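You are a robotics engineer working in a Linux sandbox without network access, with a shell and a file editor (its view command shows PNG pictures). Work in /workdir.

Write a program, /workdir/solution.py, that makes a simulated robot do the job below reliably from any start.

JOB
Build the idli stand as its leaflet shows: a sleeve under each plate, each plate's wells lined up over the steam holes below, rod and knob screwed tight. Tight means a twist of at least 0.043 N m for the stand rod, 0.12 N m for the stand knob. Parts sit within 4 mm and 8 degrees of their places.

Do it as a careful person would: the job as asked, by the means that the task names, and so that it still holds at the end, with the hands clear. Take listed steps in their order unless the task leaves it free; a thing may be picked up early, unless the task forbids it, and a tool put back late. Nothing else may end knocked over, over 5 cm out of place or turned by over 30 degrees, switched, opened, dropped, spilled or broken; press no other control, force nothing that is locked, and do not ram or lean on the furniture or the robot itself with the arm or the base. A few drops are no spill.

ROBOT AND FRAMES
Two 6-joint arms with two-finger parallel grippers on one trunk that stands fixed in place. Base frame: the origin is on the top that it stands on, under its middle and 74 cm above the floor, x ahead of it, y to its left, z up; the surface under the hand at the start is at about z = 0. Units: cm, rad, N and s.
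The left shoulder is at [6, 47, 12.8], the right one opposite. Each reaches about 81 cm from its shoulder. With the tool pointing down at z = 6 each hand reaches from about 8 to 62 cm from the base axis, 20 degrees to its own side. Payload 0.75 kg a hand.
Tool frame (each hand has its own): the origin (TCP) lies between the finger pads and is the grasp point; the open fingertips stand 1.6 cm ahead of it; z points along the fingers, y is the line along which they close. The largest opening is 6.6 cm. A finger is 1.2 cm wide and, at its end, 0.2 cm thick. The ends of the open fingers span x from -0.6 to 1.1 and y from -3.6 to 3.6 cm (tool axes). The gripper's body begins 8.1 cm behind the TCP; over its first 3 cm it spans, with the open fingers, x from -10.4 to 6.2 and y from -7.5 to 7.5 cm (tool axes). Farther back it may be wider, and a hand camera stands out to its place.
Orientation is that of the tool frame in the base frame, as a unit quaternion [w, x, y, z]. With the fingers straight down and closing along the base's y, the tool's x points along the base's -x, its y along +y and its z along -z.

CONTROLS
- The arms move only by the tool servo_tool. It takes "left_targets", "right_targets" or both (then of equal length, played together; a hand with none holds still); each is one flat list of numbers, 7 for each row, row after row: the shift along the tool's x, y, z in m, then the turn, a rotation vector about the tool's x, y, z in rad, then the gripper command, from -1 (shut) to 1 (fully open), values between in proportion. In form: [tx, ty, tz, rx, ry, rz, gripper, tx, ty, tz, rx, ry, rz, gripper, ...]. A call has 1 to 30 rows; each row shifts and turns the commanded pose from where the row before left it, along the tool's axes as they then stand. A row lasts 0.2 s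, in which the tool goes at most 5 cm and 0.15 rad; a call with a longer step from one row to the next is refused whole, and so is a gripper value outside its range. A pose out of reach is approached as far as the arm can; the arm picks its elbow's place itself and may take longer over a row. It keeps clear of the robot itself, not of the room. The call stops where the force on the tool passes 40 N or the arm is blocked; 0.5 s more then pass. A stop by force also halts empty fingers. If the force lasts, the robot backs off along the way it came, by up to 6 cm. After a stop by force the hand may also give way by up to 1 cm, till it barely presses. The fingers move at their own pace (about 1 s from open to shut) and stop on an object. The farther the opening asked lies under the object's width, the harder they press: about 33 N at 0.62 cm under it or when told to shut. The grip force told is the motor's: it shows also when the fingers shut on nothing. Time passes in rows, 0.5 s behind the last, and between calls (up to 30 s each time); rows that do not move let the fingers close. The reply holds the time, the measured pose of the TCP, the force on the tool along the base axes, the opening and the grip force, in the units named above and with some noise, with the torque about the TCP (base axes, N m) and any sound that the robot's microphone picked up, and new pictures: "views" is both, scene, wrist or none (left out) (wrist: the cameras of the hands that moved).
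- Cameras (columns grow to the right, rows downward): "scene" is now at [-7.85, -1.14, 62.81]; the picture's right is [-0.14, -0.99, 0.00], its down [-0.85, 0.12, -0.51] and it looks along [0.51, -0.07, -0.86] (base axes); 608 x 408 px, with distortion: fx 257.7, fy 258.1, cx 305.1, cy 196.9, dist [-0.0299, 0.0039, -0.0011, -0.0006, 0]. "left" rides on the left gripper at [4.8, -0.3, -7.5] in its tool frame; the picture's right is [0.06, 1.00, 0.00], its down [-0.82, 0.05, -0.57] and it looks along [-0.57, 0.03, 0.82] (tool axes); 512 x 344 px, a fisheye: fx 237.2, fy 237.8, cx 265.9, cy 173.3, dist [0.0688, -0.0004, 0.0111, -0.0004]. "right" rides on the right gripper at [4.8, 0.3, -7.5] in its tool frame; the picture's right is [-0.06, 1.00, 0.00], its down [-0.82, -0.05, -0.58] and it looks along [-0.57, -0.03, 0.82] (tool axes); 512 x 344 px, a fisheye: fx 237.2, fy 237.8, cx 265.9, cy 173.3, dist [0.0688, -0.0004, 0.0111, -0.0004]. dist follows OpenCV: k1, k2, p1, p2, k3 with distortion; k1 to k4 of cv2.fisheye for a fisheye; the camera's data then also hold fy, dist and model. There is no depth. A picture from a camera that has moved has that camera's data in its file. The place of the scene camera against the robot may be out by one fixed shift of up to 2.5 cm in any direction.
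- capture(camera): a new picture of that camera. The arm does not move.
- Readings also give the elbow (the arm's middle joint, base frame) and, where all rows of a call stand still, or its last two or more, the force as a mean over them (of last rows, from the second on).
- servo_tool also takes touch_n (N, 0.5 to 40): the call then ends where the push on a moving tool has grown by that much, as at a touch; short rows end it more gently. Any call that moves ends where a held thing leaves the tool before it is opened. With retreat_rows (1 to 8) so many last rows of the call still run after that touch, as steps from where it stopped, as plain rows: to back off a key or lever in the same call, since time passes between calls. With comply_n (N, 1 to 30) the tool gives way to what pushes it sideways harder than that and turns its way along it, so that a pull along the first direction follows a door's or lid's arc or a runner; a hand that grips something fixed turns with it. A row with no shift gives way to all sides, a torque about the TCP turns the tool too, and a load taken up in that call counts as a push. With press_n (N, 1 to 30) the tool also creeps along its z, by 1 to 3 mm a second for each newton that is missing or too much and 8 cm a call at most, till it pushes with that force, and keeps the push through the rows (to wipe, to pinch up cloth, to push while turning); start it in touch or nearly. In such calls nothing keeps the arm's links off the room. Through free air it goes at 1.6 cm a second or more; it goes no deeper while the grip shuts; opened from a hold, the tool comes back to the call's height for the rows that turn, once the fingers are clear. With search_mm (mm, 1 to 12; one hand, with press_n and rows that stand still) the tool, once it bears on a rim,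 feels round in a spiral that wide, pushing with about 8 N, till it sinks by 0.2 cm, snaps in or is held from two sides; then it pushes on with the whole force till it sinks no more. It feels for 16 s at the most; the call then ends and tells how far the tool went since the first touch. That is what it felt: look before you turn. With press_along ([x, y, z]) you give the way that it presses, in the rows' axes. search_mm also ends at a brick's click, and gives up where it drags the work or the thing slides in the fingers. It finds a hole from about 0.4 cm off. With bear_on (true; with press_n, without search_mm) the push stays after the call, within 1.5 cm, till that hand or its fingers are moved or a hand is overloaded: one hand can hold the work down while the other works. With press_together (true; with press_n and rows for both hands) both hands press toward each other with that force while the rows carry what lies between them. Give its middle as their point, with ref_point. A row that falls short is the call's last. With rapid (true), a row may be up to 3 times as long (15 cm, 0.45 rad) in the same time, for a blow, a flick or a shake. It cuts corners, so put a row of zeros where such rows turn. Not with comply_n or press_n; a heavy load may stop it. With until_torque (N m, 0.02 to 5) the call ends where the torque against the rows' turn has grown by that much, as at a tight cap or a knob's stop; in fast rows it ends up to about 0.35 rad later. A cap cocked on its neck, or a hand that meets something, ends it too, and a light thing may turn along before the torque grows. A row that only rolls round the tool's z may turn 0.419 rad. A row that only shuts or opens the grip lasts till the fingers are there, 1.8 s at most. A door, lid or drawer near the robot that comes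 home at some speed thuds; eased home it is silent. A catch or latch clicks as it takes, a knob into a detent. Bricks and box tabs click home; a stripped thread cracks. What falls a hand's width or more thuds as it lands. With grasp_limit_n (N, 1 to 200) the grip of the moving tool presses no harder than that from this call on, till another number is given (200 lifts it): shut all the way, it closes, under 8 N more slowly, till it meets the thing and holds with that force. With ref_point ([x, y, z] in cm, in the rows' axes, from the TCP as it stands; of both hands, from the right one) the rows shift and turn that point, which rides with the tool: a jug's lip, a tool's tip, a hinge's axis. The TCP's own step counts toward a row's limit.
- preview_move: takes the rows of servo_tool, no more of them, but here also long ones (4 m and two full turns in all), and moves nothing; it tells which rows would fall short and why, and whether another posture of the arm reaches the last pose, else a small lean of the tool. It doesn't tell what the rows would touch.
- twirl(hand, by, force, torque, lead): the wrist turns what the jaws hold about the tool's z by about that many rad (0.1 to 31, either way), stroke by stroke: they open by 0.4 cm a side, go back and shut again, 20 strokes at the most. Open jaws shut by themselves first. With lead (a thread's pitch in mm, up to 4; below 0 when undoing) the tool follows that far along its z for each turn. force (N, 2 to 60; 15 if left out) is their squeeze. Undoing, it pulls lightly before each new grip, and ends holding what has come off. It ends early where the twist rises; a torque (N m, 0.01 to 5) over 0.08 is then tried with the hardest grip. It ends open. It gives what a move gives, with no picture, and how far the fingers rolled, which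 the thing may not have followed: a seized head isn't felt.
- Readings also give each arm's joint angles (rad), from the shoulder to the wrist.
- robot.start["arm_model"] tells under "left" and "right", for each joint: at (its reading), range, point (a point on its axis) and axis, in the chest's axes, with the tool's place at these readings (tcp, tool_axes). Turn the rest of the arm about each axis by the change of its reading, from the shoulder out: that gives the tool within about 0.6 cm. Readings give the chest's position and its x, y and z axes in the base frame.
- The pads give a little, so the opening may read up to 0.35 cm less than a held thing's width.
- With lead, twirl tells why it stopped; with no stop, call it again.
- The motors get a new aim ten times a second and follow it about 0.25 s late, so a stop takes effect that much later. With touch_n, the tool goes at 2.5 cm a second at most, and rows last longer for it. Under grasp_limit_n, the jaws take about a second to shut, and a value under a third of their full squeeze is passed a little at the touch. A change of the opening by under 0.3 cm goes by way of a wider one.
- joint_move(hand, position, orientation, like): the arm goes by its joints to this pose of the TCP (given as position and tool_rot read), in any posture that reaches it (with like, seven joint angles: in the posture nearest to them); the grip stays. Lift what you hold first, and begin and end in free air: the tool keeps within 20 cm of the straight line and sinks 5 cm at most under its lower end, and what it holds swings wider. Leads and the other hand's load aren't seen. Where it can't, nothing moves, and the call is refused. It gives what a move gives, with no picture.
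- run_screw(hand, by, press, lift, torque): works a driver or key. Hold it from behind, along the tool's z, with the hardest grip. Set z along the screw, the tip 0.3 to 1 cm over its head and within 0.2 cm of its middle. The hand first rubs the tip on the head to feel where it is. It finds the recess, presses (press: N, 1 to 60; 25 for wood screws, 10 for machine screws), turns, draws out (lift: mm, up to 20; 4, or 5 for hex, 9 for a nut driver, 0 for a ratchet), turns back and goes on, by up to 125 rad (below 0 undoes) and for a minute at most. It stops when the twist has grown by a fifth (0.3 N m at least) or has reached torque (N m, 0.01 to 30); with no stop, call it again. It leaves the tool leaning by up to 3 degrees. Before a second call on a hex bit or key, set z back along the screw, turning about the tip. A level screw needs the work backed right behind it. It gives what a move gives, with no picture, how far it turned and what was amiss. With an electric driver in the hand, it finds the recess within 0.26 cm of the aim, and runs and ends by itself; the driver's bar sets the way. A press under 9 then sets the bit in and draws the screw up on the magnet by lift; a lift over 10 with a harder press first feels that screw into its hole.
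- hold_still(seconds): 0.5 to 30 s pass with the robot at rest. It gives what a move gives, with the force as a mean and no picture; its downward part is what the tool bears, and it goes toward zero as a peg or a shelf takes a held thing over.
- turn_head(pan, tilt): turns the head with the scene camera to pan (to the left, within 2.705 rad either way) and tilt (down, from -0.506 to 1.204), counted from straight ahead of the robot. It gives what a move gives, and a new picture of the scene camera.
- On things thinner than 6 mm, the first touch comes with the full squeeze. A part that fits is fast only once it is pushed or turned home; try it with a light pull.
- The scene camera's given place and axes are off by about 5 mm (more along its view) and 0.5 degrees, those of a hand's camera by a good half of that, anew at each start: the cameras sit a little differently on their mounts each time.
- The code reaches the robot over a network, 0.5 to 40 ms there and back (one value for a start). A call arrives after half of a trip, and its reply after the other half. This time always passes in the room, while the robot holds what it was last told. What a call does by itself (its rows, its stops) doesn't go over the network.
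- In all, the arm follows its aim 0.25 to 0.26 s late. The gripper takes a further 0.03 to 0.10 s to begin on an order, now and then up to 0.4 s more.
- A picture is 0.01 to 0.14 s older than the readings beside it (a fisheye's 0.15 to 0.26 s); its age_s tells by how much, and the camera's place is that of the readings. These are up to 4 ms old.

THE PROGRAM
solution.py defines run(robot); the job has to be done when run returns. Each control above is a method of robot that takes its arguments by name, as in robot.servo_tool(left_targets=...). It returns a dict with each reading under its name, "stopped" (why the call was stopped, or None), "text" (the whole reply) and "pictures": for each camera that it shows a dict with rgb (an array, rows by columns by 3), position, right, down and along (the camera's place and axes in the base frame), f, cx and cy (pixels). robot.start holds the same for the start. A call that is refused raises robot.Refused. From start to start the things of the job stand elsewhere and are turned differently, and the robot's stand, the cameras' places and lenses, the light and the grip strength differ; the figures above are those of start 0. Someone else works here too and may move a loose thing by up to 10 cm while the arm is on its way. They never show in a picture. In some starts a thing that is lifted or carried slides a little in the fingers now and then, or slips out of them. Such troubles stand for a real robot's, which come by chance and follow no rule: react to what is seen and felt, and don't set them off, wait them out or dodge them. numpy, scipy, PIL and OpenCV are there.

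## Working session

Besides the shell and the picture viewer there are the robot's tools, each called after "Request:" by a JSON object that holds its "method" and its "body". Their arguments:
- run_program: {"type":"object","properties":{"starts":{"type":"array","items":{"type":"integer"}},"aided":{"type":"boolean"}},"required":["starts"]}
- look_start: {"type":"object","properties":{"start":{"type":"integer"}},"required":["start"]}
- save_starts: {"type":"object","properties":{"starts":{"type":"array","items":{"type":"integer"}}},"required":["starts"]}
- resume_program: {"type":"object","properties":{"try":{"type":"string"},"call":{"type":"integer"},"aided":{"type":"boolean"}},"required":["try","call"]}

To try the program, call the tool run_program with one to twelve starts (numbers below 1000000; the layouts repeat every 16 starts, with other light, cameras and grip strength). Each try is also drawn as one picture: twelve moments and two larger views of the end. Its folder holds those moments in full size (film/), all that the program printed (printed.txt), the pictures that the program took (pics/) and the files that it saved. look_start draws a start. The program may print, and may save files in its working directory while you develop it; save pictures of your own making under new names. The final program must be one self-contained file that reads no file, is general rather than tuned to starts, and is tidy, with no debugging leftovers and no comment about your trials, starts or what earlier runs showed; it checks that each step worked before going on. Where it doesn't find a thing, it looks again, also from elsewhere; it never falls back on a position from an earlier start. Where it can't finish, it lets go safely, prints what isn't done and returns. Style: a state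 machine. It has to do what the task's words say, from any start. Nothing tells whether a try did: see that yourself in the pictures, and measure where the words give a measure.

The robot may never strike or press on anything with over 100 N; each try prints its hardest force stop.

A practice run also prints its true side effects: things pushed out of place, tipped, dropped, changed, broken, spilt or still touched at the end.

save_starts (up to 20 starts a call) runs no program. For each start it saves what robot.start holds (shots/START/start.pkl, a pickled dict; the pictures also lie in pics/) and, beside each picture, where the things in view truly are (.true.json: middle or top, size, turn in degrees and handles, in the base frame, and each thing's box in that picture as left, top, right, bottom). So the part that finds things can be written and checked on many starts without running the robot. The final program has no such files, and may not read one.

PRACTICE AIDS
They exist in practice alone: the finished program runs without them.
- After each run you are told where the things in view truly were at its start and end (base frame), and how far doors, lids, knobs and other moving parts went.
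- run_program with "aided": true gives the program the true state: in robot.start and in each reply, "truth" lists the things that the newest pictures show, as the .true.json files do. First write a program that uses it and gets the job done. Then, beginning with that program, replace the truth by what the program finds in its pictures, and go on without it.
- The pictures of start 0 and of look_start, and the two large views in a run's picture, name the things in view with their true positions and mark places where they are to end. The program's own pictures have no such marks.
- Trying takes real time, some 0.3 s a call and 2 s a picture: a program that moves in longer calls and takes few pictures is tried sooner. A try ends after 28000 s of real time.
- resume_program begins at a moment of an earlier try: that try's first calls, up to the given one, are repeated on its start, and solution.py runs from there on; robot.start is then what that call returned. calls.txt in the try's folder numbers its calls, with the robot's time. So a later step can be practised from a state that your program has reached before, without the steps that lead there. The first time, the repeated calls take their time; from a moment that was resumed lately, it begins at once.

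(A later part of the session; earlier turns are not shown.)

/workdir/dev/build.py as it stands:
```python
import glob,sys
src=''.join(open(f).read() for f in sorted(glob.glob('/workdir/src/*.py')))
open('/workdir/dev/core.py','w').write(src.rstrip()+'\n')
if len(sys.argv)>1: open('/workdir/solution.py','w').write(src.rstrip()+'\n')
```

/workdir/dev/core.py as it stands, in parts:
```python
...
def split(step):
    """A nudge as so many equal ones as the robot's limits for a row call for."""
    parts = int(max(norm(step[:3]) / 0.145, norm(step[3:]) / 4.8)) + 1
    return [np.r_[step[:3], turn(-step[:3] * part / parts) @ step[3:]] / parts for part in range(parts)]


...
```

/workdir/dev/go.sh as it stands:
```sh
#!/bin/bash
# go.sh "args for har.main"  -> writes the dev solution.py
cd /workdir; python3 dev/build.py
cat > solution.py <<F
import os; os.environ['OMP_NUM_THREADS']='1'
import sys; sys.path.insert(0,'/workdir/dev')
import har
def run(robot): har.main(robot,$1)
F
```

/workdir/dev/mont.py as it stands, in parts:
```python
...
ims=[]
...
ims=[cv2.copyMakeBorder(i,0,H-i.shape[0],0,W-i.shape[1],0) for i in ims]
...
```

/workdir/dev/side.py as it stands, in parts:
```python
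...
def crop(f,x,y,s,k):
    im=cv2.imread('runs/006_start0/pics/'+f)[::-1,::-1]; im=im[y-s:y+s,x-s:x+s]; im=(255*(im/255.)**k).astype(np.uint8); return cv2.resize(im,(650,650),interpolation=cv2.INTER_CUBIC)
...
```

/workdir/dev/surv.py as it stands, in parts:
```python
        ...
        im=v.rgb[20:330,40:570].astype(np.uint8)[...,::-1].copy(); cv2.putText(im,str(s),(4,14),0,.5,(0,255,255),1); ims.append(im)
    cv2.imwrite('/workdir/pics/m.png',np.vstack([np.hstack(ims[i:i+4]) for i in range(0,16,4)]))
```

```bash
cd /workdir && cat src/75_skills.py src/60_arm.py
```

```text
# ------------------------------------------------------------------------------------- skills

PARKING = {side: placed(pointing(0, [0])[0], 0 * Z, (31, 0.94 * at[1], 29)) for side, at in SHOULDER.items()}
STUB_POINTS = np.array([[0, 0, -0.3], [0, 0, 0.6], [0, 0, -1.8], [0.7, 0, -0.5], [-0.7, 0, -0.5],
                        [0, 0.7, -0.5], [0, -0.7, -0.5]])
PITCH, STROKE = 0.1, 5.4     # of the threads; the angle through which the wrist turns in one go


class Hand:
    """What one arm and its camera do among the things of the bench."""

    def __init__(self, arm, bench):
        self.arm, self.bench = arm, bench

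    def go(self, tool, margin=2.5):
        self.arm.travel(tool, self.bench.things, margin)

    def park(self, margin=2.5):
        if not self.arm.load:
            self.arm.span = FULL_OPENING
        self.go(PARKING[self.arm.side], margin)

    def draw(self, way):
        """Shifts the hand along a vector, as far as the arm can."""
        tools = shifted(self.arm.tool, np.outer([1, 0.7, 0.4], way))
        for tool in tools[within_range(self.arm.model.joints_for(tools))][:1]:
            self.arm.slide(tool, 10)

    def withdraw(self, distance):
        self.draw(-distance * self.arm.tool[:3, 2])

    def let_go(self, kind):
        self.arm.unload()
        self.arm.set_opening(HANDLING[kind].release)
        self.withdraw(9 if kind == "rod" else 6)

    @property
    def held(self):
        """The load with its pose on the bench."""
        return Thing(self.arm.load.kind, self.arm.tool @ self.arm.load.pose)

    def look(self, exact=False):
        """Takes a picture and measures the load in it; returns it with the load left out."""
        arm, load = self.arm, self.arm.load
        view = arm.view(exact)
        if not load:
            return view
        if abs(arm.opening - grip_width(load.kind, load.pose)) > 0.45:
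            arm.unload()
            raise Trouble(f"the {load.kind} is not in the fingers")
        {"plate": self.measure_plate, "rod": self.measure_rod}.get(load.kind, self.measure_load)(view)
        return view.without([self.held])

    def measure_load(self, view):
        """Matches a small part where it was in the fingers, and lower down in case it has slid."""
        arm, load, rated = self.arm, self.arm.load, [(0.3, self.arm.load.pose)]
        for slid in (0, 0.6, 1.2, 1.8):
            hold = inverse(arm.tool) @ raised(self.held.pose, -slid)
            fit = seek(view, mounted(OUTLINES[load.kind], hold), arm.tool, [DEG, 3 * DEG, DEG, 0.25, 0.05, 0.25], 0.5)
            rated.append((fit.quality - 0.06 * (slid > 0), inverse(arm.tool) @ fit.pose @ hold))
        load.pose = max(rated, key=lambda entry: entry[0])[1]

    def measure_rod(self, view):
        """The nearer thread tells how far the rod has slid between the fingers.  Its tip, which shows
        against the foot, tells how it has swung."""
        arm, load = self.arm, self.arm.load
        grip = carry(inverse(load.pose), PAD)[2]
        end = self.held.pose @ (end_over_end(ROD_LENGTH) if grip > ROD_LENGTH / 2 else np.eye(4))
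        rod = shifted(self.held.pose, find_thread(view, end, min(grip, ROD_LENGTH - grip)) * end[:3, 2])
        if apart(rod[:3, 3], self.bench.foot.place) < FOOT_RADIUS - 1.5:
            pad = carry(arm.tool, PAD)
            fit = max((seek_thin(view, partial(tip_outline, shaft=1.5), turned(rod, pad, swing * arm.tool[:3, 1]), 0.4, 1.8)
                       for swing in np.array([0, -3, 3, -6, 6]) * DEG), key=lambda fit: fit.quality * fit.shown)
            if fit.quality > 0.55:
                tip = view.on_level(fit.pose[:3, 3], rod[2, 3])
                rod = turned(rod, pad, np.cross(unit(rod[:3, 3] - pad), unit(tip - pad)))
        load.pose = inverse(arm.tool) @ rod

    def measure_plate(self, view):
        """A plate swings and droops about the pinch, which is too thin to tell whether it is there."""
        arm, load = self.arm, self.arm.load
        pinch = carry(inverse(load.pose), PINCH)
        turns = [DEG * (swung * Z + droop * unit(np.cross(Z, pinch)))
                 for swung in np.arange(-21, 22, 1.5) for droop in np.arange(-9, 10, 3)]
        holds = load.pose @ turned(np.eye(4), pinch, turns)
        hold = holds[scores(view, plate_outline(carry(inverse(self.held.pose), view.eye)), arm.tool @ holds, 3).argmax()]
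        fit = seek(view, mounted(plate_outline, hold), arm.tool, [2 * DEG, 3 * DEG, 2 * DEG, 0.3, 0.2, 0.3])
        if fit.quality > 0.5:
            load.pose = inverse(arm.tool) @ fit.pose @ hold
            return
        pixels = view.project(carry(self.held.pose, circle(PLATE_FLOOR * Z, WELL_OFFSET, 24, EITHER)[:, :3]))
        if (sample(view.blue, pixels) * view.shows(pixels)).mean() > 0.15:
            arm.unload()
        raise Trouble("the plate is not where it should be in the fingers")

    def views_of(self, points, distance, tilts, size):
        """Pictures of some points, each from a new side."""
        tools, cost = vantages(self.arm, self.bench.things, points, distance, tilts, size)
        while np.isfinite(cost).any():
            tool = tools[cost.argmin()]
            self.go(tool)
            yield self.look(exact=True)
            cost = np.where(norm(tools[:, :3, 1] - tool[:3, 1], axis=1) < 0.7, np.inf, cost)

    def views_near(self, tool, place, size):
        """Pictures of a small thing from several sides, with the tool turned as it will be at work."""
        points = place + size * STUB_POINTS
        for viewpoint in sides(self.arm, *viewpoints(self.arm, self.bench.things, tool, points, 1.5 * size), place):
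            self.go(viewpoint)
            yield self.look(exact=True)

    def find_stub(self, tool, top, shaft=2.5):
        """Measures the top of the rod, below which so much of its shaft is bare."""
        fits = (seek_thin(view, lambda eye: stub_outline(eye, shaft), pose(top)) for view in self.views_near(tool, top, 1))
        return pinpoint(top, fits, "the top of the rod")

    def find_rod_top(self, tool):
        """Measures the top of the rod that stands in the foot, and so the place of the stand."""
        bench = self.bench
        below = bench.stack[-1] if len(bench.stack) > 1 else bench.foot
        top = self.find_stub(tool, bench.rod_top, np.clip(bench.rod_top[2] - STUB_LENGTH - below.place[2] - 2.9, 0, 2.5))
        bench.move_stand(top)
        return top

    def find_hole(self):
        """Measures the tip of the rod in the fingers and the hole of the foot in one picture."""
        view = self.look(exact=True)
        fit = seek(view, foot_outline, self.bench.foot.pose, upright_within(0.5, 0.3))
        if fit.quality < 0.45:
            raise Trouble("the foot is not where it was")
        fit = seek(view, boss_outline, fit.pose, upright_within(0.1, 0.05))
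        self.bench.move_stand(view.on_level(carry(fit.pose, BOSS_TOP * Z), self.bench.foot.place[2] + BOSS_TOP))

    def find_knob(self, knob):
        """Measures the knob that sits on the rod, and so the place of the stand."""
        views = self.views_near(self.upright_over(knob.place + 7 * Z), knob.middle + 0.8 * Z, 1.5)
        fits = (seek(view, knob_outline, knob.pose, upright_within(0.45, 0.3)) for view in views)
        place = pinpoint(knob.place, fits, "the knob")
        self.bench.move_stand(place)
        return place

    def find_seated(self, part):
        """Matches the part that was last put on the stand; looks from up to three sides."""
        top = carry(part.pose, ROD_LENGTH * Z)
        if part.kind == "rod":
            views = self.views_near(self.upright_over(top + 4 * Z), top, 1)
        elif part.kind == "plate":
            views = self.views_of(part.place + np.array([PLATE_FLOOR * Z, *WELLS]), 19, (12, 25, 0), 4)
        else:
            views = self.views_of(part.place + np.outer([2.4, 0.5], Z), 15, (25, 38, 12), 3)
        for view in itertools.islice(views, 3):
            if part.kind == "rod":
                fits = [seek_thin(view, mounted(stub_outline, pose(ROD_LENGTH * Z)), part.pose)]
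            elif part.kind == "plate":
                fits = find_plates(view.without(self.bench.stack[:1]), around(part.place, 9), height=part.place[2])
            else:
                fits = [seek(view, OUTLINES[part.kind], part.pose, upright_within(0.3, 0.3))]
            for fit in fits:
                if fit.quality > 0.33 and norm(fit.pose[:3, 3] - part.place) < (0.7 if part.small else 1.5):
                    return fit
        return None

    def inspect(self, part, near):
        """Finds a part anew in a picture, from near by or from farther off."""
        mark, found = refit(self.look(exact=near).without(self.bench.stack[:1]), part, 0.3 if near else 0.6)
        if mark < 0.38:
            raise Trouble(f"the {part.kind} is not where it was")
        part.pose = found.pose

    def take_hold(self, part, grip):
        """Looks at a part, comes down round it and shuts the fingers on it."""
        arm, way = self.arm, HANDLING[part.kind]
        arm.span = way.opening
        if part.kind == "rod" and not part.lying:
            top = carry(part.pose, ROD_LENGTH * Z)
            part.pose = shifted(part.pose, self.find_stub(raised(grip, 9), top) - top)
            self.go(backed_off(same_grip(part, grip)))
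            arm.slide(raised(same_grip(part, grip), 2.5), 10)
        else:
            self.go(backed_off(grip))
            self.inspect(part, near=False)
            arm.slide(raised(same_grip(part, grip), 3), 10)
            self.inspect(part, near=True)
        grip = same_grip(part, grip)
        arm.home_in(grip, PAD, 0.25)
        hold = inverse(arm.tool) @ part.pose
        hold[1, 3] = (inverse(grip) @ part.pose)[1, 3]
        self.shut_on(part.kind, hold)
        return hold

    def upright_over(self, place):
        """The tool pose, with the wrist's last joint half way, that points straight down at a place."""
        return placed(pointing(heading(place - SHOULDER[self.arm.side]), [0])[..., 0, :, :], 0 * Z, place)

    def straddle(self, place):
        """Comes straight down till the open fingers stand round a screw."""
        self.go(self.upright_over(place + 4 * Z))
        self.arm.home_in(self.upright_over(place), 0 * Z, 0.1, (2.3, 1, 0))
        self.arm.rest()

    def wind_back(self, kind, place):
        """Opens the fingers round a screw and turns the wrist back for a new stroke."""
        arm = self.arm
        arm.set_opening(HANDLING[kind].width + 1.2, then=rolling(-STROKE / 2 - arm.joints[5]))
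        off = arm.tool[:3, 3] - place
        if not -SCREWED_IN - 0.4 < off[2] < 0.5 or norm(off[:2]) > 0.3:
            arm.home_in(shifted(arm.tool, -off), 0 * Z, 0.15)
            arm.rest()

    def shut_on(self, kind, hold=DOWN, force=200, then=np.zeros((0, 6))):
        self.arm.set_opening(0, force, then)
        if abs(self.arm.opening - grip_width(kind, hold)) > 0.45:
            raise Trouble(f"the fingers did not close on the {kind}")

    def run_in(self, kind, place, depth, force):
        """Turns a screw in by so much, with a grip so light that it slips if the screw seats."""
        advance = PITCH * STROKE / (2 * np.pi)
        for _ in range(round(depth / advance)):
            self.wind_back(kind, place)
            self.shut_on(kind, force=force, then=rolling(STROKE, advance))

    def tighten(self, kind, place, torque, rate):
        """Turns a screw with the hardest grip till it resists with this torque three times running."""
        for _ in range(4):
            self.wind_back(kind, place)
            self.shut_on(kind)
            if all(self.arm.run_rows(rolling(angle, rate=rate), until_torque=torque) for angle in (3.2, 0.6, 0.6)):
                return
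        raise Trouble(f"the {kind} does not get tight")

    def leave_screw(self, kind):
        self.arm.set_opening(HANDLING[kind].release, then=rolling(-self.arm.joints[5]))
        self.withdraw(5)

    def back_away(self):
        """Gets clear of whatever the hand or its load may touch."""
        arm = self.arm
        if arm.load:
            self.draw(3 * Z)
        elif Room(arm, self.bench.things, arm.opening).clearance(arm.joints) < 1.5:
            arm.set_opening(min(arm.opening + 1.6, FULL_OPENING))
            self.withdraw(6)


# --------------------------------------------------------------------------------------- arms

class Rig:
    """The robot with its latest readings."""

    def __init__(self, robot):
        self.robot, self.reading = robot, robot.start
        self.calibration = Calibration()
        self.arms = [Arm(self, side) for side in SHOULDER]

    def call(self, control, **arguments):
        try:
            reply = getattr(self.robot, control)(**arguments)
        except self.robot.Refused as refusal:
            raise Trouble(f"{control} was refused: {refusal}") from refusal
        if "left_position" in reply:
            self.reading = reply
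        return reply

    def scene_view(self):
        view = View(self.call("capture", camera="scene")["pictures"]["scene"])
        view.pose = self.calibration.scene_pose(view.told)
        return view


class Arm:
    """Moves one arm.  A path is a list of joint readings that the arm is to pass."""

    PLAY, PLAY_PER_TORQUE = np.array([3, 2, 2, 3, 4, 3]) * 1e-3, 2.2e-3

    def __init__(self, rig, side):
        self.rig, self.side = rig, side
        self.aim = self.told            # the commanded pose, seen from the shoulder
        self.bias = np.zeros(6)         # lead of the command over a joint that friction does not hold
        self.span = FULL_OPENING        # the commanded opening
        self.load = None                # what the fingers hold, posed in the tool's frame
        self.parted = 0 * Z             # where the last load was when it left them

    def read(self, name):
        return self.rig.reading[f"{self.side}_{name}"]

    @property
    def other(self):
        return next(arm for arm in self.rig.arms if arm is not self)

    @property
    def told(self):
        return pose(self.read("position") - SHOULDER[self.side],
                    Rotation.from_quat(np.roll(self.read("tool_rot"), -1)).as_matrix())

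    @property
    def joints(self):
        return solve_chain(self.told)

    @property
    def model(self):
        return self.rig.calibration.models[self.side]

    @property
    def tool(self):
        return self.model.tool(self.joints)

    @property
    def opening(self):
        return self.read("grip_width")

    def unload(self):
        if self.load:
            self.parted, self.load = carry(self.tool, self.load.place), None

    def run_rows(self, steps, **options):
        """Runs nudges of the commanded pose, one to a row; tells whether the torque stopped them."""
        grip = np.full((len(steps), 1), 2 * self.span / FULL_OPENING - 1)
        rows = np.hstack([steps[:, 3:] / 100, steps[:, :3], grip])
        for first in range(0, len(rows), 30):
            targets = {f"{self.side}_targets": rows[first:first + 30].ravel().tolist()}
            reply = self.rig.call("servo_tool", **targets, **options)
            stop = reply["stopped"] or next((key for key in reply if "out of reach" in key), None)
            if stop:
                self.aim, self.bias = self.told, np.zeros(6)
                if "until_torque" in options and "torque" in stop:
                    return True
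                if "left the tool" in stop:
                    self.unload()
                raise Trouble(f"the {self.side} arm stopped: {stop}")
            for step in steps[first:first + 30]:
                self.aim = self.aim @ nudge(step)
        return False

    def view(self, exact):
        """Takes a picture with the arm's camera; for an exact one the arm first comes to rest."""
        if exact:
            self.run_rows(np.zeros((1, 6)), views="wrist")
        reply = self.rig.reading if exact else self.rig.call("capture", camera=self.side)
        view = View(reply["pictures"][self.side])
        view.arm, view.joints = self.side, self.joints
        view.pose = self.model.camera(view.joints)
        for hull in finger_hulls(self.opening):
            view.cover(carry(inverse(self.model.mount), hull))
        return view

    def set_opening(self, span, force=200, then=np.zeros((0, 6))):
        self.span = span
        self.run_rows(np.vstack([np.zeros(6), then]), grasp_limit_n=force)

    def rest(self):
        """Takes the lead off the command, so that no other joint creeps while the wrist rolls."""
        self.run_rows(np.array(split(nudge_of(inverse(self.aim) @ chain(self.joints + self.bias)[2]))))

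    def follow(self, path, speed, free=True):
        """Runs along a path at so many cm a second and eases into its end.  Friction makes each
        joint trail its command, so the command leads by as much; moves in free air teach the rest."""
        path = np.vstack([self.joints, path])
        fine = np.vstack([np.linspace(a, b, 12, endpoint=False) for a, b in zip(path, path[1:])] + [path[-1]])
        tools = chain(fine)[2]
        steps = nudge_of(inverse(tools[:-1]) @ tools[1:])
        cost = np.max([norm(steps[:, 3:], axis=1) / (0.2 * speed), abs(np.diff(fine, axis=0)).max(1) / 0.2,
                       norm(steps[:, :3], axis=1) / min(0.13, 0.012 * speed)], 0)
        spent = np.r_[0, np.cumsum(cost + 1e-9)]
        pace = np.ones(int(spent[-1] + 2.1))
        pace[-2:] = 0.65, 0.25
        marks = np.r_[0, np.cumsum(pace) / pace.sum() * spent[-1]]
        rows = np.stack([np.interp(marks, spent, column) for column in fine.T], 1)
        lead = np.sign(np.diff(rows, axis=0)) * (self.PLAY + self.PLAY_PER_TORQUE * abs(weight_on(rows[1:])))
        moving, commanded = np.ptp(rows, axis=0) > 0.0005, solve_chain(self.aim)
        aims = chain(np.where(moving | np.isnan(commanded), rows[1:] + self.bias + lead, commanded))[2]
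        steps = nudge_of(inverse(np.concatenate([[self.aim], aims[:-1]])) @ aims)
        self.run_rows(np.vstack([split(step) for step in steps]))
        if free:
            self.bias = self.bias + 0.6 * np.clip(path[-1] - self.joints, -0.02, 0.02) * moving

    def slide(self, goal, speed=8.0, free=True):
        """Goes along a straight line to a true pose."""
        start = self.tool
        way = turn_of(goal[:3, :3] @ start[:3, :3].T)
        count = int(max(norm(goal[:3, 3] - start[:3, 3]) / 1.5, norm(way) / 0.1)) + 1
        share = np.linspace(0, 1, count + 1)[1:, None]
        path = self.model.joints_for(pose(start[:3, 3] + share * (goal[:3, 3] - start[:3, 3]),
                                          turn(share * way) @ start[:3, :3]))
        if np.isnan(path).any():
            raise Trouble("a pose is out of reach")
        self.follow(path, speed, free)

    def home_in(self, goal, point, tolerance, heights=(1.1, 0)):
        """Comes down over a pose in short steps, and again while a point of the tool ends beside its place."""
        for _ in range(4):
            for height in heights:
                self.slide(raised(goal, height), 6)
            if apart(carry(self.tool, point), carry(goal, point)) < tolerance:
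                return
            heights, tolerance = (2.3, 1.0, 0), 1.25 * tolerance

    def travel(self, goal, things, margin=2.5):
        """Goes round the things to a true pose."""
        joints = self.model.joints_for(goal)
        if np.isnan(joints).any():
            raise Trouble("a pose is out of reach")
        if sweep(self.joints, joints) > 1:
            room = Room(self, things, max(self.span, self.opening), self.load)
            for posture in room.route(joints, margin):
                self.follow([posture], 23)


def rolling(angle, advance=0.0, rate=0.41):
    """Nudges that turn the tool about its z, by so many rad a row."""
    count = int(abs(angle) / rate) + 1
    return np.tile(np.r_[0, 0, angle, 0, 0, advance] / count, (count, 1))


def split(step):
    """A nudge as so many equal ones as the robot's limits for a row call for."""
    parts = int(max(norm(step[:3]) / 0.145, norm(step[3:]) / 4.8)) + 1
    return [np.r_[step[:3], turn(-step[:3] * part / parts) @ step[3:]] / parts for part in range(parts)]
```

```bash
cd /workdir && dev/go.sh "stop=lambda j,n: har.time.time()-har.S.t0>2900" && cat solution.py
```

```text
import os; os.environ['OMP_NUM_THREADS']='1'
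import sys; sys.path.insert(0,'/workdir/dev')
import har
def run(robot): har.main(robot,stop=lambda j,n: har.time.time()-har.S.t0>2900)
```

Request:
{"method": "run_program", "body": {"starts": [65]}}

```text
start 65: the program ran to its end; ended at 295 s after 168 calls; force stops 2, the hardest at 42 N; side effects: none; picture: runs/037_start65/film.png
truly, at the start (base frame, cm): idli stand foot middle [23.2, -12.5, 0.9], turned -90.0 degrees; spacer sleeve middle [35.2, -2.1, 2.4], turned -52.0 degrees; idli plate middle [21.5, 9.5, 1.2], turned -168.0 degrees; spacer sleeve middle [2.9, -15.3, 1.4], turned -32.0 degrees; idli plate middle [30.2, -37.3, 1.2], turned -44.0 degrees; spacer sleeve middle [13.3, -31.7, 1.4], turned -170.0 degrees; idli plate middle [16.0, 30.8, 1.2], turned -154.0 degrees; spacer sleeve middle [45.0, -2.6, 1.0], turned 94.0 degrees; idli plate middle [24.3, -59.6, 1.2], turned 114.0 degrees; spacer sleeve middle [24.7, -2.5, 1.4], turned -126.0 degrees; idli plate middle [41.0, 27.9, 1.2], turned 155.0 degrees; spacer sleeve middle [35.1, -22.6, 1.4], turned 64.0 degrees; idli plate middle [52.6, -46.1, 1.2], turned 55.0 degrees; stand rod middle [38.8, -3.0, 11.6], turned -88.0 degrees; stand knob middle [5.7, -20.7, 1.6], turned -127.0 degrees; idli leaflet middle [56.3, -12.9, 13.3], turned -91.0 degrees
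truly, at the end (base frame, cm): idli stand foot middle [38.5, -3.0, 4.7], turned -116.0 degrees; spacer sleeve middle [35.1, -2.1, 2.4], turned -52.0 degrees; idli plate middle [21.5, 9.5, 1.2], turned -168.0 degrees; spacer sleeve middle [2.9, -15.3, 1.4], turned -32.0 degrees; idli plate middle [30.2, -37.3, 1.2], turned -44.0 degrees; spacer sleeve middle [13.3, -31.7, 1.4], turned -170.0 degrees; idli plate middle [16.0, 30.8, 1.2], turned -154.0 degrees; spacer sleeve middle [45.0, -2.6, 1.0], turned 94.0 degrees; idli plate middle [24.3, -59.6, 1.2], turned 114.0 degrees; spacer sleeve middle [24.7, -2.5, 1.4], turned -126.0 degrees; idli plate middle [41.0, 27.9, 1.2], turned 155.0 degrees; spacer sleeve middle [35.1, -22.6, 1.4], turned 64.0 degrees; idli plate middle [52.6, -46.1, 1.2], turned 55.0 degrees; stand rod middle [38.5, -3.0, 15.6], turned -82.0 degrees; stand knob middle [5.7, -20.7, 1.6], turned -127.0 degrees; idli leaflet middle [56.3, -12.9, 13.3], turned -91.0 degrees
insert_rod: the foot is not where it was
bring_rod: the foot is not where it was
bring_rod: the foot is not where it was
bring_rod: the foot is not where it was
bring_rod: the foot is not where it was
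put_down: the rod was put down to be taken anew
pick: the right arm stopped: stopped in row 5 (right hand): the force on the tool passed its limit at 40 N (the readings are from after the stop); the commanded pose is now the measured one
pick: the right arm stopped: stopped in row 5 (right hand): the force on the tool passed its limit at 42 N (the readings are from after the stop); the commanded pose is now the measured one
pick: the top of the rod is not where it was
Not done: fit the rod, fit the sleeve, fit the plate, fit the sleeve, fit the plate, fit the sleeve, fit the plate, fit the sleeve, fit the plate, fit the sleeve, fit the plate, fit the sleeve, fit the plate, fit the knob, tighten the rod, tighten the knob
calls 168 real 530 stack 0 troubles Counter({0: 9})
```

```bash
cd /workdir && sed -n 1,400p runs/037_start65/trace.txt | cut -c1-200 | awk '$1>=50' | head -120
```

```text
  50     seek <genexpr> q0.49 s1.00 d[-0.02  0.05  1.05] r[0. 0. 0.]
  50     seek <genexpr> q0.65 s1.00 d[ 0.03  0.15 -1.62] r[-0.  0.  0.]
  50     seek <genexpr> q0.38 s1.00 d[0.21 0.34 0.23] r[-0.  0.  0.]
  50     seek <genexpr> q0.52 s1.00 d[0.13 0.08 0.27] r[-0.  0. -0.]
  50     seek <genexpr> q0.35 s1.00 d[0.16 0.28 1.76] r[ 0. -0.  0.]
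  50     held rod [ 21.34 -13.77  16.83] tilt 1.6 yaw -30.1 w 0.68 
  50     seek find_hole q0.97 s0.80 d[-0.07  0.05  0.09] r[ 0.1  0.  -0. ]
  50     seek find_hole q0.95 s0.83 d[ 0.01 -0.03 -0.  ] r[0. 0. 0.]
  51     slide r z 18.6 miss [-0.04 -0.07 -0.  ] [ 0.4 -0.1 -0. ] F [-1.6, -3.0, -2.7]
  52     slide r z 17.4 miss [ 0.09 -0.07 -0.01] [ 0.3 -0.5  0.1] F [0.3, 1.4, 1.5]
  53     slide r z 16.4 miss [-0.02  0.12 -0.12] [ 0.2  0.1 -0.1] F [0.4, 0.0, 0.5]
  54     slide r z 18.7 miss [ 0.07 -0.02  0.18] [-0.4  0.3 -0. ] F [0.4, 0.1, -3.1]
  55     slide r z 17.4 miss [ 0.11 -0.1  -0.14] [-0.4 -0.1 -0. ] F [1.3, 0.7, 1.3]
  56     slide r z 16.4 miss [-0.06 -0.   -0.02] [ 0.2 -0.1  0.3] F [0.3, 0.6, 0.3]
  57     slide r z 15.3 miss [0.16 0.22 0.56] [ 0.9 -0.3 -0.6] F [-0.4, 0.7, 11.7]
  57     peck [-0.7 -0.  -0. ] depth -0.06 foot [ 22.99 -12.26   0.  ]
  57 == insert_rod n=0 right t=106 real=160
  58     slide r z 17.8 miss [-0.02 -0.01 -0.06] [-0.1  0.2 -0.2] F [-0.3, -0.3, -2.8]
  59     slide r z 20.3 miss [-0.    0.05  0.11] [ 0.2 -0.1 -0.3] F [0.5, 0.2, -2.6]
  60     seek <genexpr> q0.92 s1.00 d[-0.13 -0.04 -1.61] r[ 0. -0.  0.]
  60     seek <genexpr> q0.34 s1.00 d[-0.01 -0.04  1.08] r[-0.  0.  0.]
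  60     seek <genexpr> q0.76 s1.00 d[-0.17 -0.08  0.87] r[ 0. -0. -0.]
  60     seek <genexpr> q0.25 s1.00 d[ 0.07  0.15 -0.07] r[ 0. -0. -0.]
  60     seek <genexpr> q0.30 s1.00 d[-0.13 -0.21  1.77] r[ 0. -0. -0.]
  60     held rod [ 21.51 -13.49  16.91] tilt 1.3 yaw -30.3 w 0.68 
  60     seek find_hole q0.91 s0.78 d[0.02 0.05 0.01] r[ 0.  0. -0.]
  60     seek find_hole q0.89 s0.79 d[ 0.   -0.05 -0.  ] r[0. 0. 0.]
  61     slide r z 18.7 miss [-0.12 -0.05 -0.1 ] [-0.2  0.1 -0. ] F [-0.5, -0.3, 0.2]
  62     slide r z 17.5 miss [ 0.09  0.02 -0.04] [-0.2 -0.1 -0. ] F [0.2, 1.7, -0.2]
  63     slide r z 16.5 miss [ 0.08 -0.06 -0.01] [ 0.1 -0.2 -0.4] F [0.5, 0.7, 1.6]
  64     slide r z 18.8 miss [-0.06 -0.03  0.12] [0.3 0.1 0.1] F [0.3, 0.4, -3.6]
  65     slide r z 17.5 miss [ 0.05 -0.04  0.04] [ 0.1 -0.3  0.3] F [0.9, 0.7, 0.3]
  66     slide r z 16.5 miss [-0.11  0.05 -0.1 ] [ 0.1  0.2 -0.1] F [-0.6, 1.2, 2.0]
  67     slide r z 18.8 miss [0.22 0.04 0.19] [ 0.1 -0.1  0.1] F [0.3, 0.6, -2.8]
  68     slide r z 17.5 miss [-0.02 -0.04  0.01] [-0.1 -0.1 -0.2] F [1.5, 1.1, 0.8]
  69     slide r z 16.5 miss [ 0.02  0.06 -0.02] [-0.  -0.  -0.2] F [0.7, 0.3, 1.2]
  70     slide r z 15.1 miss [0.11 0.37 0.68] [ 1.4 -0.3 -0.4] F [0.1, 2.9, 14.3]
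  70     peck [0. 0. 0.] depth 0.01 foot [ 23.01 -12.26   0.06]
  71     slide r z 17.8 miss [-0.09 -0.16 -0.07] [-0.2  0.2  0. ] F [0.8, 1.2, -4.0]
  72     slide r z 20.3 miss [ 0.01 -0.01 -0.03] [ 0.   0.  -0.1] F [0.2, 0.5, -2.7]
  73     seek <genexpr> q0.95 s1.00 d[ 0.    0.06 -1.8 ] r[ 0. -0.  0.]
  73     seek <genexpr> q0.32 s1.00 d[ 0.09  0.05 -0.01] r[ 0.  0. -0.]
  73     seek <genexpr> q0.62 s1.00 d[-0.07  0.01  0.49] r[ 0. -0.  0.]
  73     seek <genexpr> q0.30 s1.00 d[ 0.02 -0.02 -1.45] r[-0.  0.  0.]
  73     seek <genexpr> q0.38 s1.00 d[-0.04 -0.11  1.74] r[ 0. -0. -0.]
  73     held rod [ 21.52 -13.7   16.73] tilt 2.0 yaw -30.1 w 0.68 
  73     seek find_hole q0.97 s0.74 d[-0.03  0.02  0.03] r[ 0.1  0.  -0. ]
  73     seek find_hole q0.96 s0.73 d[ 0.02 -0.04 -0.  ] r[0. 0. 0.]
  74     slide r z 18.7 miss [-0.03 -0.05 -0.14] [-0.3  0.1 -0.1] F [0.3, 1.1, 1.0]
  75     slide r z 17.5 miss [-0.05  0.1   0.02] [0.4 0.1 0.4] F [-0.5, 1.0, 0.7]
  76     slide r z 16.5 miss [0.09 0.04 0.2 ] [-0.1 -0.2 -0.3] F [-0.4, -0.1, 0.5]
  77     slide r z 18.8 miss [-0.1  -0.14  0.15] [ 0.  -0.1 -0.2] F [-0.5, 1.5, -2.9]
  78     slide r z 17.5 miss [ 0.12 -0.04  0.06] [0.1 0.  0. ] F [0.8, 1.0, 0.7]
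  79     slide r z 16.5 miss [ 0.06  0.03 -0.12] [0.1 0.1 0.2] F [1.0, 0.8, 0.8]
  80     slide r z 15.1 miss [-0.02  0.48  0.55] [ 1.1 -0.4 -0.1] F [1.1, 1.6, 1.8]
  80     peck [0. 0. 0.] depth 0.15 foot [ 23.   -12.28   0.06]
  81     slide r z 17.7 miss [ 0.11 -0.04 -0.32] [-0.7  0.1 -0.2] F [0.7, -0.1, -5.3]
  82     slide r z 20.2 miss [-0.13  0.12 -0.06] [-0.2 -0.1  0.5] F [0.8, 0.8, -4.4]
  83     seek <genexpr> q0.62 s1.00 d[ 0.09  0.01 -0.07] r[-0.  0.  0.]
  83     seek <genexpr> q0.35 s1.00 d[0.03 0.04 1.49] r[ 0. -0.  0.]
  83     seek <genexpr> q0.43 s1.00 d[ 0.05 -0.03  1.66] r[-0.  0.  0.]
  83     seek <genexpr> q0.44 s1.00 d[0.03 0.02 0.71] r[-0.  0. -0.]
  83     seek <genexpr> q0.45 s1.00 d[-0.03  0.05  0.2 ] r[-0.  0. -0.]
  83     held rod [ 21.34 -13.68  16.7 ] tilt 0.5 yaw -29.5 w 0.68 
  83     seek find_hole q0.23 s0.59 d[-1.25 -0.18 -0.04] r[-0. -0.  0.]
  83 TROUBLE the foot is not where it was
  83 == recover n=0 right t=134 real=209
  84     seek <genexpr> q0.51 s1.00 d[ 0.03 -0.07  0.2 ] r[ 0. -0.  0.]
  84     seek <genexpr> q0.72 s1.00 d[ 0.01  0.01 -1.71] r[-0. -0. -0.]
  84     seek <genexpr> q0.37 s1.00 d[-0.   -0.05  1.75] r[-0.  0.  0.]
  84     seek <genexpr> q0.46 s1.00 d[ 0.14  0.17 -1.18] r[-0. -0.  0.]
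  84     seek <genexpr> q0.34 s1.00 d[-0.05 -0.02  0.45] r[-0.  0.  0.]
  84     held rod [ 21.34 -13.63  16.7 ] tilt 0.5 yaw -29.5 w 0.68 
  85     slide r z 23.3 miss [-0.04  0.07 -0.16] [0.  0.  0.2] F [0.7, -0.2, -5.8]
  85 == survey n=0 right t=136 real=213
  87   loose ppppppksssssS foot [ 23.   -12.28] 
  87 == choose n=0 right t=139 real=224
  87 == bring_rod n=0 right t=139 real=224
  87     seat az90 t13 fall 0.0
  89     seek <genexpr> q0.46 s1.00 d[-0.01 -0.01 -0.3 ] r[ 0. -0.  0.]
  89     seek <genexpr> q0.25 s1.00 d[ 0.08  0.15 -0.28] r[ 0. -0.  0.]
  89     seek <genexpr> q0.54 s1.00 d[-0.03  0.02  1.7 ] r[-0.  0. -0.]
  89     seek <genexpr> q0.26 s1.00 d[-0.08 -0.07 -0.36] r[-0.  0.  0.]
  89     seek <genexpr> q0.38 s1.00 d[0.11 0.25 0.11] r[ 0. -0. -0.]
  89     held rod [ 21.04 -13.98  16.32] tilt 0.6 yaw -29.8 w 0.68 
  89     seek find_hole q0.17 s0.76 d[-0.4  -0.44 -0.06] r[ 0.  0. -0.]
  89 TROUBLE the foot is not where it was
  89 == recover n=0 right t=149 real=239
  90     seek <genexpr> q0.43 s1.00 d[-0.01 -0.01 -0.3 ] r[ 0. -0.  0.]
  90     seek <genexpr> q0.26 s1.00 d[ 0.09  0.15 -0.37] r[ 0. -0.  0.]
  90     seek <genexpr> q0.54 s1.00 d[-0.02  0.02  1.7 ] r[-0.  0. -0.]
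  90     seek <genexpr> q0.14 s1.00 d[-0.09 -0.1  -0.45] r[ 0.  0. -0.]
  90     seek <genexpr> q0.36 s1.00 d[0.02 0.1  0.03] r[-0.  0. -0.]
  90     held rod [ 21.04 -13.98  16.32] tilt 0.6 yaw -29.8 w 0.68 
  91     slide r z 22.9 miss [ 0.11 -0.1  -0.1 ] [-0.3 -0.3  0.2] F [-0.1, 1.2, -6.7]
  91 == survey n=0 right t=150 real=242
  93   loose ppppppksssssS foot [ 23.   -12.28] 
  93 == choose n=0 right t=154 real=255
  93 == bring_rod n=0 right t=154 real=255
  93     seat az90 t13 fall 0.0
  95     seek <genexpr> q0.49 s1.00 d[ 0.02 -0.02 -0.22] r[ 0. -0.  0.]
  95     seek <genexpr> q0.23 s1.00 d[ 0.09  0.15 -0.19] r[ 0. -0.  0.]
  95     seek <genexpr> q0.35 s1.00 d[ 0.   -0.02  1.78] r[ 0. -0.  0.]
  95     seek <genexpr> q0.18 s1.00 d[ 0.09  0.14 -1.8 ] r[ 0.  0. -0.]
  95     seek <genexpr> q0.32 s1.00 d[0.12 0.25 0.2 ] r[ 0. -0. -0.]
  95     held rod [ 21.32 -13.96  16.49] tilt 0.7 yaw -30.0 w 0.68 
  95     seek find_hole q0.13 s0.77 d[ 0.02 -0.28 -0.  ] r[ 0. -0.  0.]
  95 TROUBLE the foot is not where it was
  95 == recover n=0 right t=164 real=272
  96     seek <genexpr> q0.49 s1.00 d[ 0.03 -0.02 -0.23] r[ 0. -0.  0.]
  96     seek <genexpr> q0.26 s1.00 d[ 0.09  0.15 -0.1 ] r[ 0. -0.  0.]
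  96     seek <genexpr> q0.38 s1.00 d[-0.   -0.02  1.78] r[ 0. -0.  0.]
  96     seek <genexpr> q0.16 s1.00 d[ 0.1   0.14 -1.8 ] r[ 0.  0. -0.]
  96     seek <genexpr> q0.30 s1.00 d[0.14 0.28 0.29] r[-0. -0. -0.]
  96     held rod [ 21.32 -13.96  16.49] tilt 0.7 yaw -30.0 w 0.68 
  97     slide r z 23.0 miss [ 0.09 -0.1  -0.09] [-0.3 -0.1  0.2] F [1.1, 1.2, -5.1]
  97 == survey n=0 right t=166 real=276
  99   loose ppppppksssssS foot [ 23.   -12.28] 
  99 == choose n=0 right t=169 real=289
  99 == bring_rod n=0 right t=169 real=289
```

View /workdir/runs/037_start65/film.png

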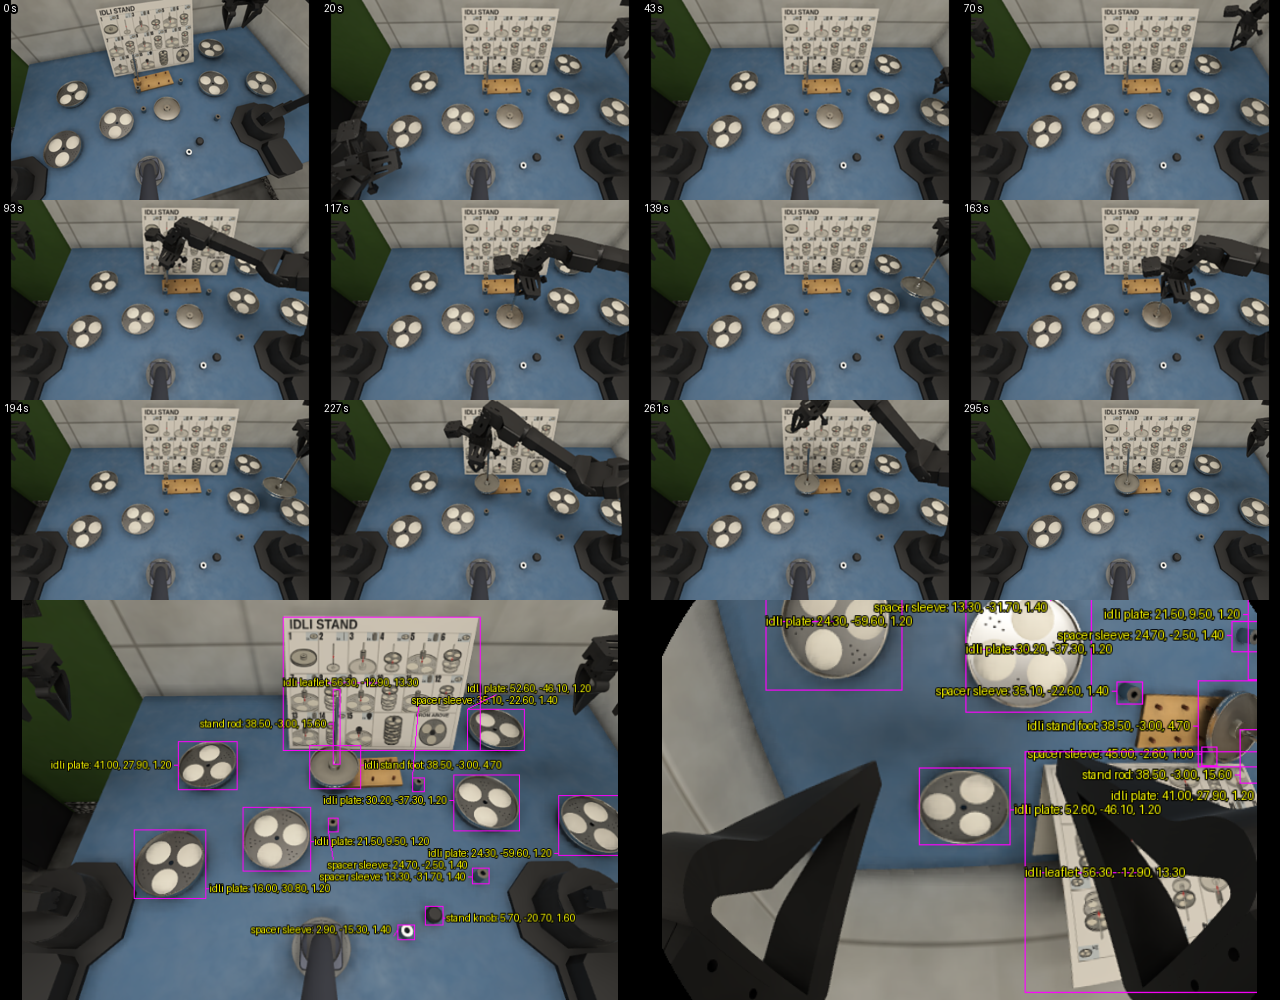

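```bash
cd /workdir; head -2 runs/037_start65/trace.txt; date -d @$(head -1 runs/037_start65/trace.txt | awk '{print int($4)}'); stat -c '%y %n' runs/037_start65/{trace.txt,film.png,log.pkl}; for r in 027 028 029 030 031 032 034 035 036 037; do echo $r; grep -h -B1 'peck' runs/${r}_*/trace.txt 2>/dev/null | cut -c1-140 | head -12; done; sed -n '/^def foot_outline/,/^def /p;/^def boss_outline/,/^def /p' src/40_parts.py; grep -n "SEATS\b.*=\|SCREWED_IN.*=\|BOSS_TOP.*=" src/*.py | head
```

```text
   0 real start 1798069468.436423
   0 == clear_view n=0 left t=0 real=0
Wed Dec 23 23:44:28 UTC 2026
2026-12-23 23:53:14.752846825 +0000 runs/037_start65/trace.txt
1970-01-01 00:00:00.000000000 +0000 runs/037_start65/film.png
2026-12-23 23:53:18.776203120 +0000 runs/037_start65/log.pkl
027
028
029
030
031
032
034
  53     slide r z 15.3 miss [0.19 0.43 0.86] [ 1.5 -0.3 -0.1] F [0.7, 1.2, 14.8]
  53     peck [-0.7   0.03 -0.  ] depth -0.17 foot [ 22.82 -12.33   0.  ]
--
  60     slide r z 15.5 miss [0.11 0.02 0.09] [-0.  -0.  -0.6] F [0.7, 0.6, 8.6]
  60     peck [0. 0. 0.] depth 0.61 foot [ 22.84 -12.29   0.  ]
035
  62     slide r z 15.4 miss [-0.08  0.62  0.82] [ 1.6 -0.6  0.2] F [1.0, 3.1, 14.0]
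  62     peck [-0.7   0.   -0.01] depth -0.11 foot [ 22.75 -12.37   0.  ]
--
  78     slide r z 15.7 miss [-0.06  0.95  1.53] [ 3.1 -0.7 -0.4] F [-0.3, 5.6, 20.9]
  78     peck [0. 0. 0.] depth -0.81 foot [ 22.77 -12.35   0.  ]
--
  88     slide r z 15.7 miss [-0.03  0.05  0.08] [ 0.1  0.1 -0.1] F [0.6, 0.7, 3.9]
  88     peck [0. 0. 0.] depth 0.62 foot [ 22.79 -12.39   0.  ]
036
  57     slide r z 19.6 miss [0.21 0.17 0.57] [ 0.9 -0.3  0. ] F [0.2, 2.2, 11.4]
  57     peck [-0.7   0.01 -0.01] depth -0.07 foot [ 22.77 -12.42   0.  ]
--
  73     slide r z 19.3 miss [-0.01 -0.03  0.29] [ 0.1  0.1 -0. ] F [0.1, -1.0, 7.7]
  73     peck [0. 0. 0.] depth 0.41 foot [ 22.81 -12.39   0.07]
037
  57     slide r z 15.3 miss [0.16 0.22 0.56] [ 0.9 -0.3 -0.6] F [-0.4, 0.7, 11.7]
  57     peck [-0.7 -0.  -0. ] depth -0.06 foot [ 22.99 -12.26   0.  ]
--
  70     slide r z 15.1 miss [0.11 0.37 0.68] [ 1.4 -0.3 -0.4] F [0.1, 2.9, 14.3]
  70     peck [0. 0. 0.] depth 0.01 foot [ 23.01 -12.26   0.06]
--
  80     slide r z 15.1 miss [-0.02  0.48  0.55] [ 1.1 -0.4 -0.1] F [1.1, 1.6, 1.8]
  80     peck [0. 0. 0.] depth 0.15 foot [ 23.   -12.28   0.06]
def boss_outline(eye):
    return np.vstack([circle(BOSS_TOP * Z, BOSS_RADIUS, 24, EITHER), circle(BOSS_TOP * Z, BOSS_HOLE, 12, DARK),
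                      limbs(eye, BOSS_RADIUS, FOOT_FLOOR + 0.2, BOSS_TOP - 0.2, 4, EITHER),
                      near_arc(eye, FOOT_FLOOR, BOSS_RADIUS, 8, EITHER)])


def foot_outline(eye):
def foot_outline(eye):
    return np.vstack([circle(FOOT_RIM * Z, FOOT_RADIUS, 72, BRIGHT), boss_outline(eye)])


def sleeve_outline(eye):
src/40_parts.py:12:BOSS_RADIUS, BOSS_TOP, BOSS_HOLE = 1.32, 1.8, 0.36
src/70_bench.py:7:SEATS = [1.2] + [low + 3.1 * storey for storey in range(6) for low in (BOSS_TOP, 3.4)] + [21.2]
src/70_bench.py:8:SCREWED_IN = 0.6             # how far rod and knob sink as they are screwed tight
src/80_job.py:204:        entry = BOSS_TOP if kind == "rod" else bench.rod_top[2] - HANDLING[kind].mouth
```

```bash
cd /workdir && ls runs/037_start65/pics | sed -n 14,30p; cat dev/mont.py; cat src/70_bench.py
```

```text
011_left.png
013_left.json
013_left.png
016_left.json
016_left.png
018_left.json
018_left.png
021_left.json
021_left.png
025_right.json
025_right.png
029_right.json
029_right.png
033_right.json
033_right.png
036_right.json
036_right.png
import sys,cv2,numpy as np
# usage: mont.py out cols scale [rot] files...
out,cols,sc=sys.argv[1],int(sys.argv[2]),float(sys.argv[3]); fs=sys.argv[4:]
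rot=False
if fs[0]=='rot': rot=True; fs=fs[1:]
ims=[]
for f in fs:
    im=cv2.imread(f)
    if rot and 'scene' not in f: im=im[::-1,::-1].copy()
    im=cv2.resize(im,None,fx=sc,fy=sc,interpolation=cv2.INTER_CUBIC if sc>1 else cv2.INTER_AREA)
    cv2.putText(im,f.split('/')[-1][:-4],(4,14),0,0.45,(0,255,255),1); ims.append(im)
H=max(i.shape[0] for i in ims);W=max(i.shape[1] for i in ims)
ims=[cv2.copyMakeBorder(i,0,H-i.shape[0],0,W-i.shape[1],0) for i in ims]
while len(ims)%cols: ims.append(np.zeros_like(ims[0]))
cv2.imwrite(out,np.vstack([np.hstack(ims[i:i+cols]) for i in range(0,len(ims),cols)]))


# --------------------------------------------------------------------------- what lies where

# The parts in the order in which they go on the foot, and the heights at which they come to rest.
ORDER = ["rod"] + ["sleeve", "plate"] * 6 + ["knob"]
SEATS = [1.2] + [low + 3.1 * storey for storey in range(6) for low in (BOSS_TOP, 3.4)] + [21.2]
SCREWED_IN = 0.6             # how far rod and knob sink as they are screwed tight


def are_twins(one, other):
    """Whether two findings must be one and the same part."""
    alike = one.small and other.small or one.kind == other.kind
    return alike and (one.kind == "rod" or apart(one.middle, other.middle) < one.radius + other.radius - 0.3)


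class Bench:
    """What is known of the things on the table."""

    def __init__(self):
        self.area = self.holder = self.leaflet = self.foot = None
        self.fittings = [Thing("mast", np.eye(4))] + [Thing("pedestal", standing(*at[:2])) for at in SHOULDER.values()]
        self.bounds = [Thing("pole", np.eye(4))]
        self.loose, self.stack = [], []
        self.rod_in_holder = True

    @property
    def things(self):
        return self.bounds + self.solids

    @property
    def solids(self):
        known = [self.holder, self.leaflet, self.foot]
        return self.fittings + [thing for thing in known if thing] + self.loose + self.stack

    @property
    def plates(self):
        return [part for part in self.stack if part.kind == "plate"]

    @property
    def rod_top(self):
        return carry(self.stack[0].pose, ROD_LENGTH * Z)

    def besides(self, *left_out):
        return [thing for thing in self.solids if thing not in left_out]

    def supports(self, below=np.inf):
        """The bodies on which a fallen part may rest, as far as they begin below a height."""
        return Solids([thing for thing in self.besides(self.leaflet, *self.stack[:1])
                       if thing.place[2] < below and not thing.small and thing.kind != "rod"])

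    def enter(self, part):
        """Notes a part that has been examined, in the stead of what was thought to be there."""
        twins = [old for old in self.loose if are_twins(old, part)]
        part.examined, part.failures = True, max([0] + [old.failures for old in twins if old.kind == part.kind])
        self.loose = [old for old in self.loose if old not in twins] + [part]

    def move_stand(self, place):
        for thing in [self.foot] + self.stack:
            thing.pose[:2, 3] = place[:2]

    def frame(self, view):
        """Finds the table and the walls round it."""
        self.area = find_table(view)
        if not self.area:
            raise Trouble("the table is not in sight")
        _, back, right, left = self.area
        self.bounds[1:] = [Thing("wall", standing(back, 0)), Thing("wall", standing(0, right, 0, -np.pi / 2)),
                           Thing("wall", standing(0, max(left, 62), 0, np.pi / 2))]

    def survey(self, view):
        """Brings all up to date from a picture of the whole table."""
        if len(self.plates) < 2:
            self.holder = find_holder(view, self.area) or self.holder
        if self.holder and not self.leaflet:
            x, y, _ = self.holder.place
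            self.leaflet = find_leaflet(view, (x - 6, x + 18, y - 16, y + 16))
        self.take_in(view, self.area)

    def on_table(self, area):
        return np.clip(area, np.repeat(self.area[::2], 2), np.repeat(self.area[1::2], 2))

    def take_in(self, view, area):
        """Brings the stand and the loose parts up to date from a picture of an area."""
        self.follow_stack(view)
        self.holder = self.holder or find_holder(view, area)
        fixed = self.besides(*self.fittings, *self.loose, *([] if self.plates else [self.foot, *self.stack]))
        found = [Thing("plate", fit.pose) for fit in find_plates(view.without(fixed), area)]
        if self.rod_in_holder and self.holder:
            found.append(Thing("rod", self.holder.pose @ pose(SOCKET + BOARD[2] * Z)))
        if not self.plates:
            self.follow_foot(view.without(self.fittings + fixed + found), area)
        others = self.besides(self.holder, *self.loose) + found
        found += find_small_parts(view, area, others, self.holder)
        clear, kept = view.without(others), []
        for old in self.loose:
            twins = [new for new in found if are_twins(old, new)]
            for twin in twins:
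                twin.failures = old.failures * (twin.kind == old.kind)
            pixels = view.project(old.middle + 0.6 * old.radius * level(AZIMUTHS[::3]) + 0.8 * old.depth * Z)
            bare = old.kind != "rod" and clear.shows(pixels).all() and sample(view.grey, pixels).mean() < 0.2
            if old.examined or not twins and not bare:
                found, kept = [new for new in found if new not in twins], kept + [old]
        self.loose = found + kept

    def follow_foot(self, view, area):
        fit = find_foot(view, area)
        if fit and not self.foot:
            self.foot = Thing("foot", standing(*fit.pose[:2, 3]))
        elif fit and apart(fit.pose[:3, 3], self.foot.place) > 0.6:
            self.move_stand(fit.pose[:3, 3])

    def follow_stack(self, view):
        if self.plates:
            top = self.plates[-1]
            fits = find_plates(view, around(top.place, 20), height=top.place[2])
            fit = min((fit for fit in fits if abs(fit.pose[2, 3] - top.place[2]) < 0.8),
                      key=lambda fit: apart(fit.pose[:3, 3], top.place), default=None)
            if fit and apart(fit.pose[:3, 3], top.place) > 0.8:
                self.move_stand(fit.pose[:3, 3])
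                top.pose = standing(*top.place, heading(fit.pose[:, 0]))
```

```bash
cd /workdir && R=runs/037_start65/pics; ls $R | grep png | sed -n 16,24p; cat > dev/crop.py <<'F'
import sys,cv2,numpy as np
# crop.py x0 y0 w h scale files -> pics/m.png
x,y,w,h,sc=map(int,sys.argv[1:6]); ims=[]
for f in sys.argv[6:]:
    im=cv2.resize(cv2.imread(f)[y:y+h,x:x+w],None,fx=sc,fy=sc,interpolation=cv2.INTER_CUBIC); cv2.putText(im,f.split('/')[-1][:-4],(4,14),0,0.45,(0,255,255),1); ims.append(im)
while len(ims)%2: ims.append(0*ims[0])
cv2.imwrite('/workdir/pics/m.png',np.vstack([np.hstack(ims[i:i+2]) for i in range(0,len(ims),2)]))
F
python3 dev/mont.py pics/m.png 2 1.2 $R/050_right.png $R/060_right.png $R/073_right.png $R/083_right.png
```

```text
038_right.png
041_right.png
044_scene.png
047_right.png
050_right.png
060_right.png
062_right.png
074_right.png
089_right.png[ WARN:0@0.036] global loadsave.cpp:275 findDecoder imread_('runs/037_start65/pics/073_right.png'): can't open/read file: check file path/integrity
Traceback (most recent call last):
  File "/workdir/dev/mont.py", line 10, in <module>
    im=cv2.resize(im,None,fx=sc,fy=sc,interpolation=cv2.INTER_CUBIC if sc>1 else cv2.INTER_AREA)
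cv2.error: OpenCV(4.12.0) /io/opencv/modules/imgproc/src/resize.cpp:4208: error: (-215:Assertion failed) !ssize.empty() in function 'resize'
```

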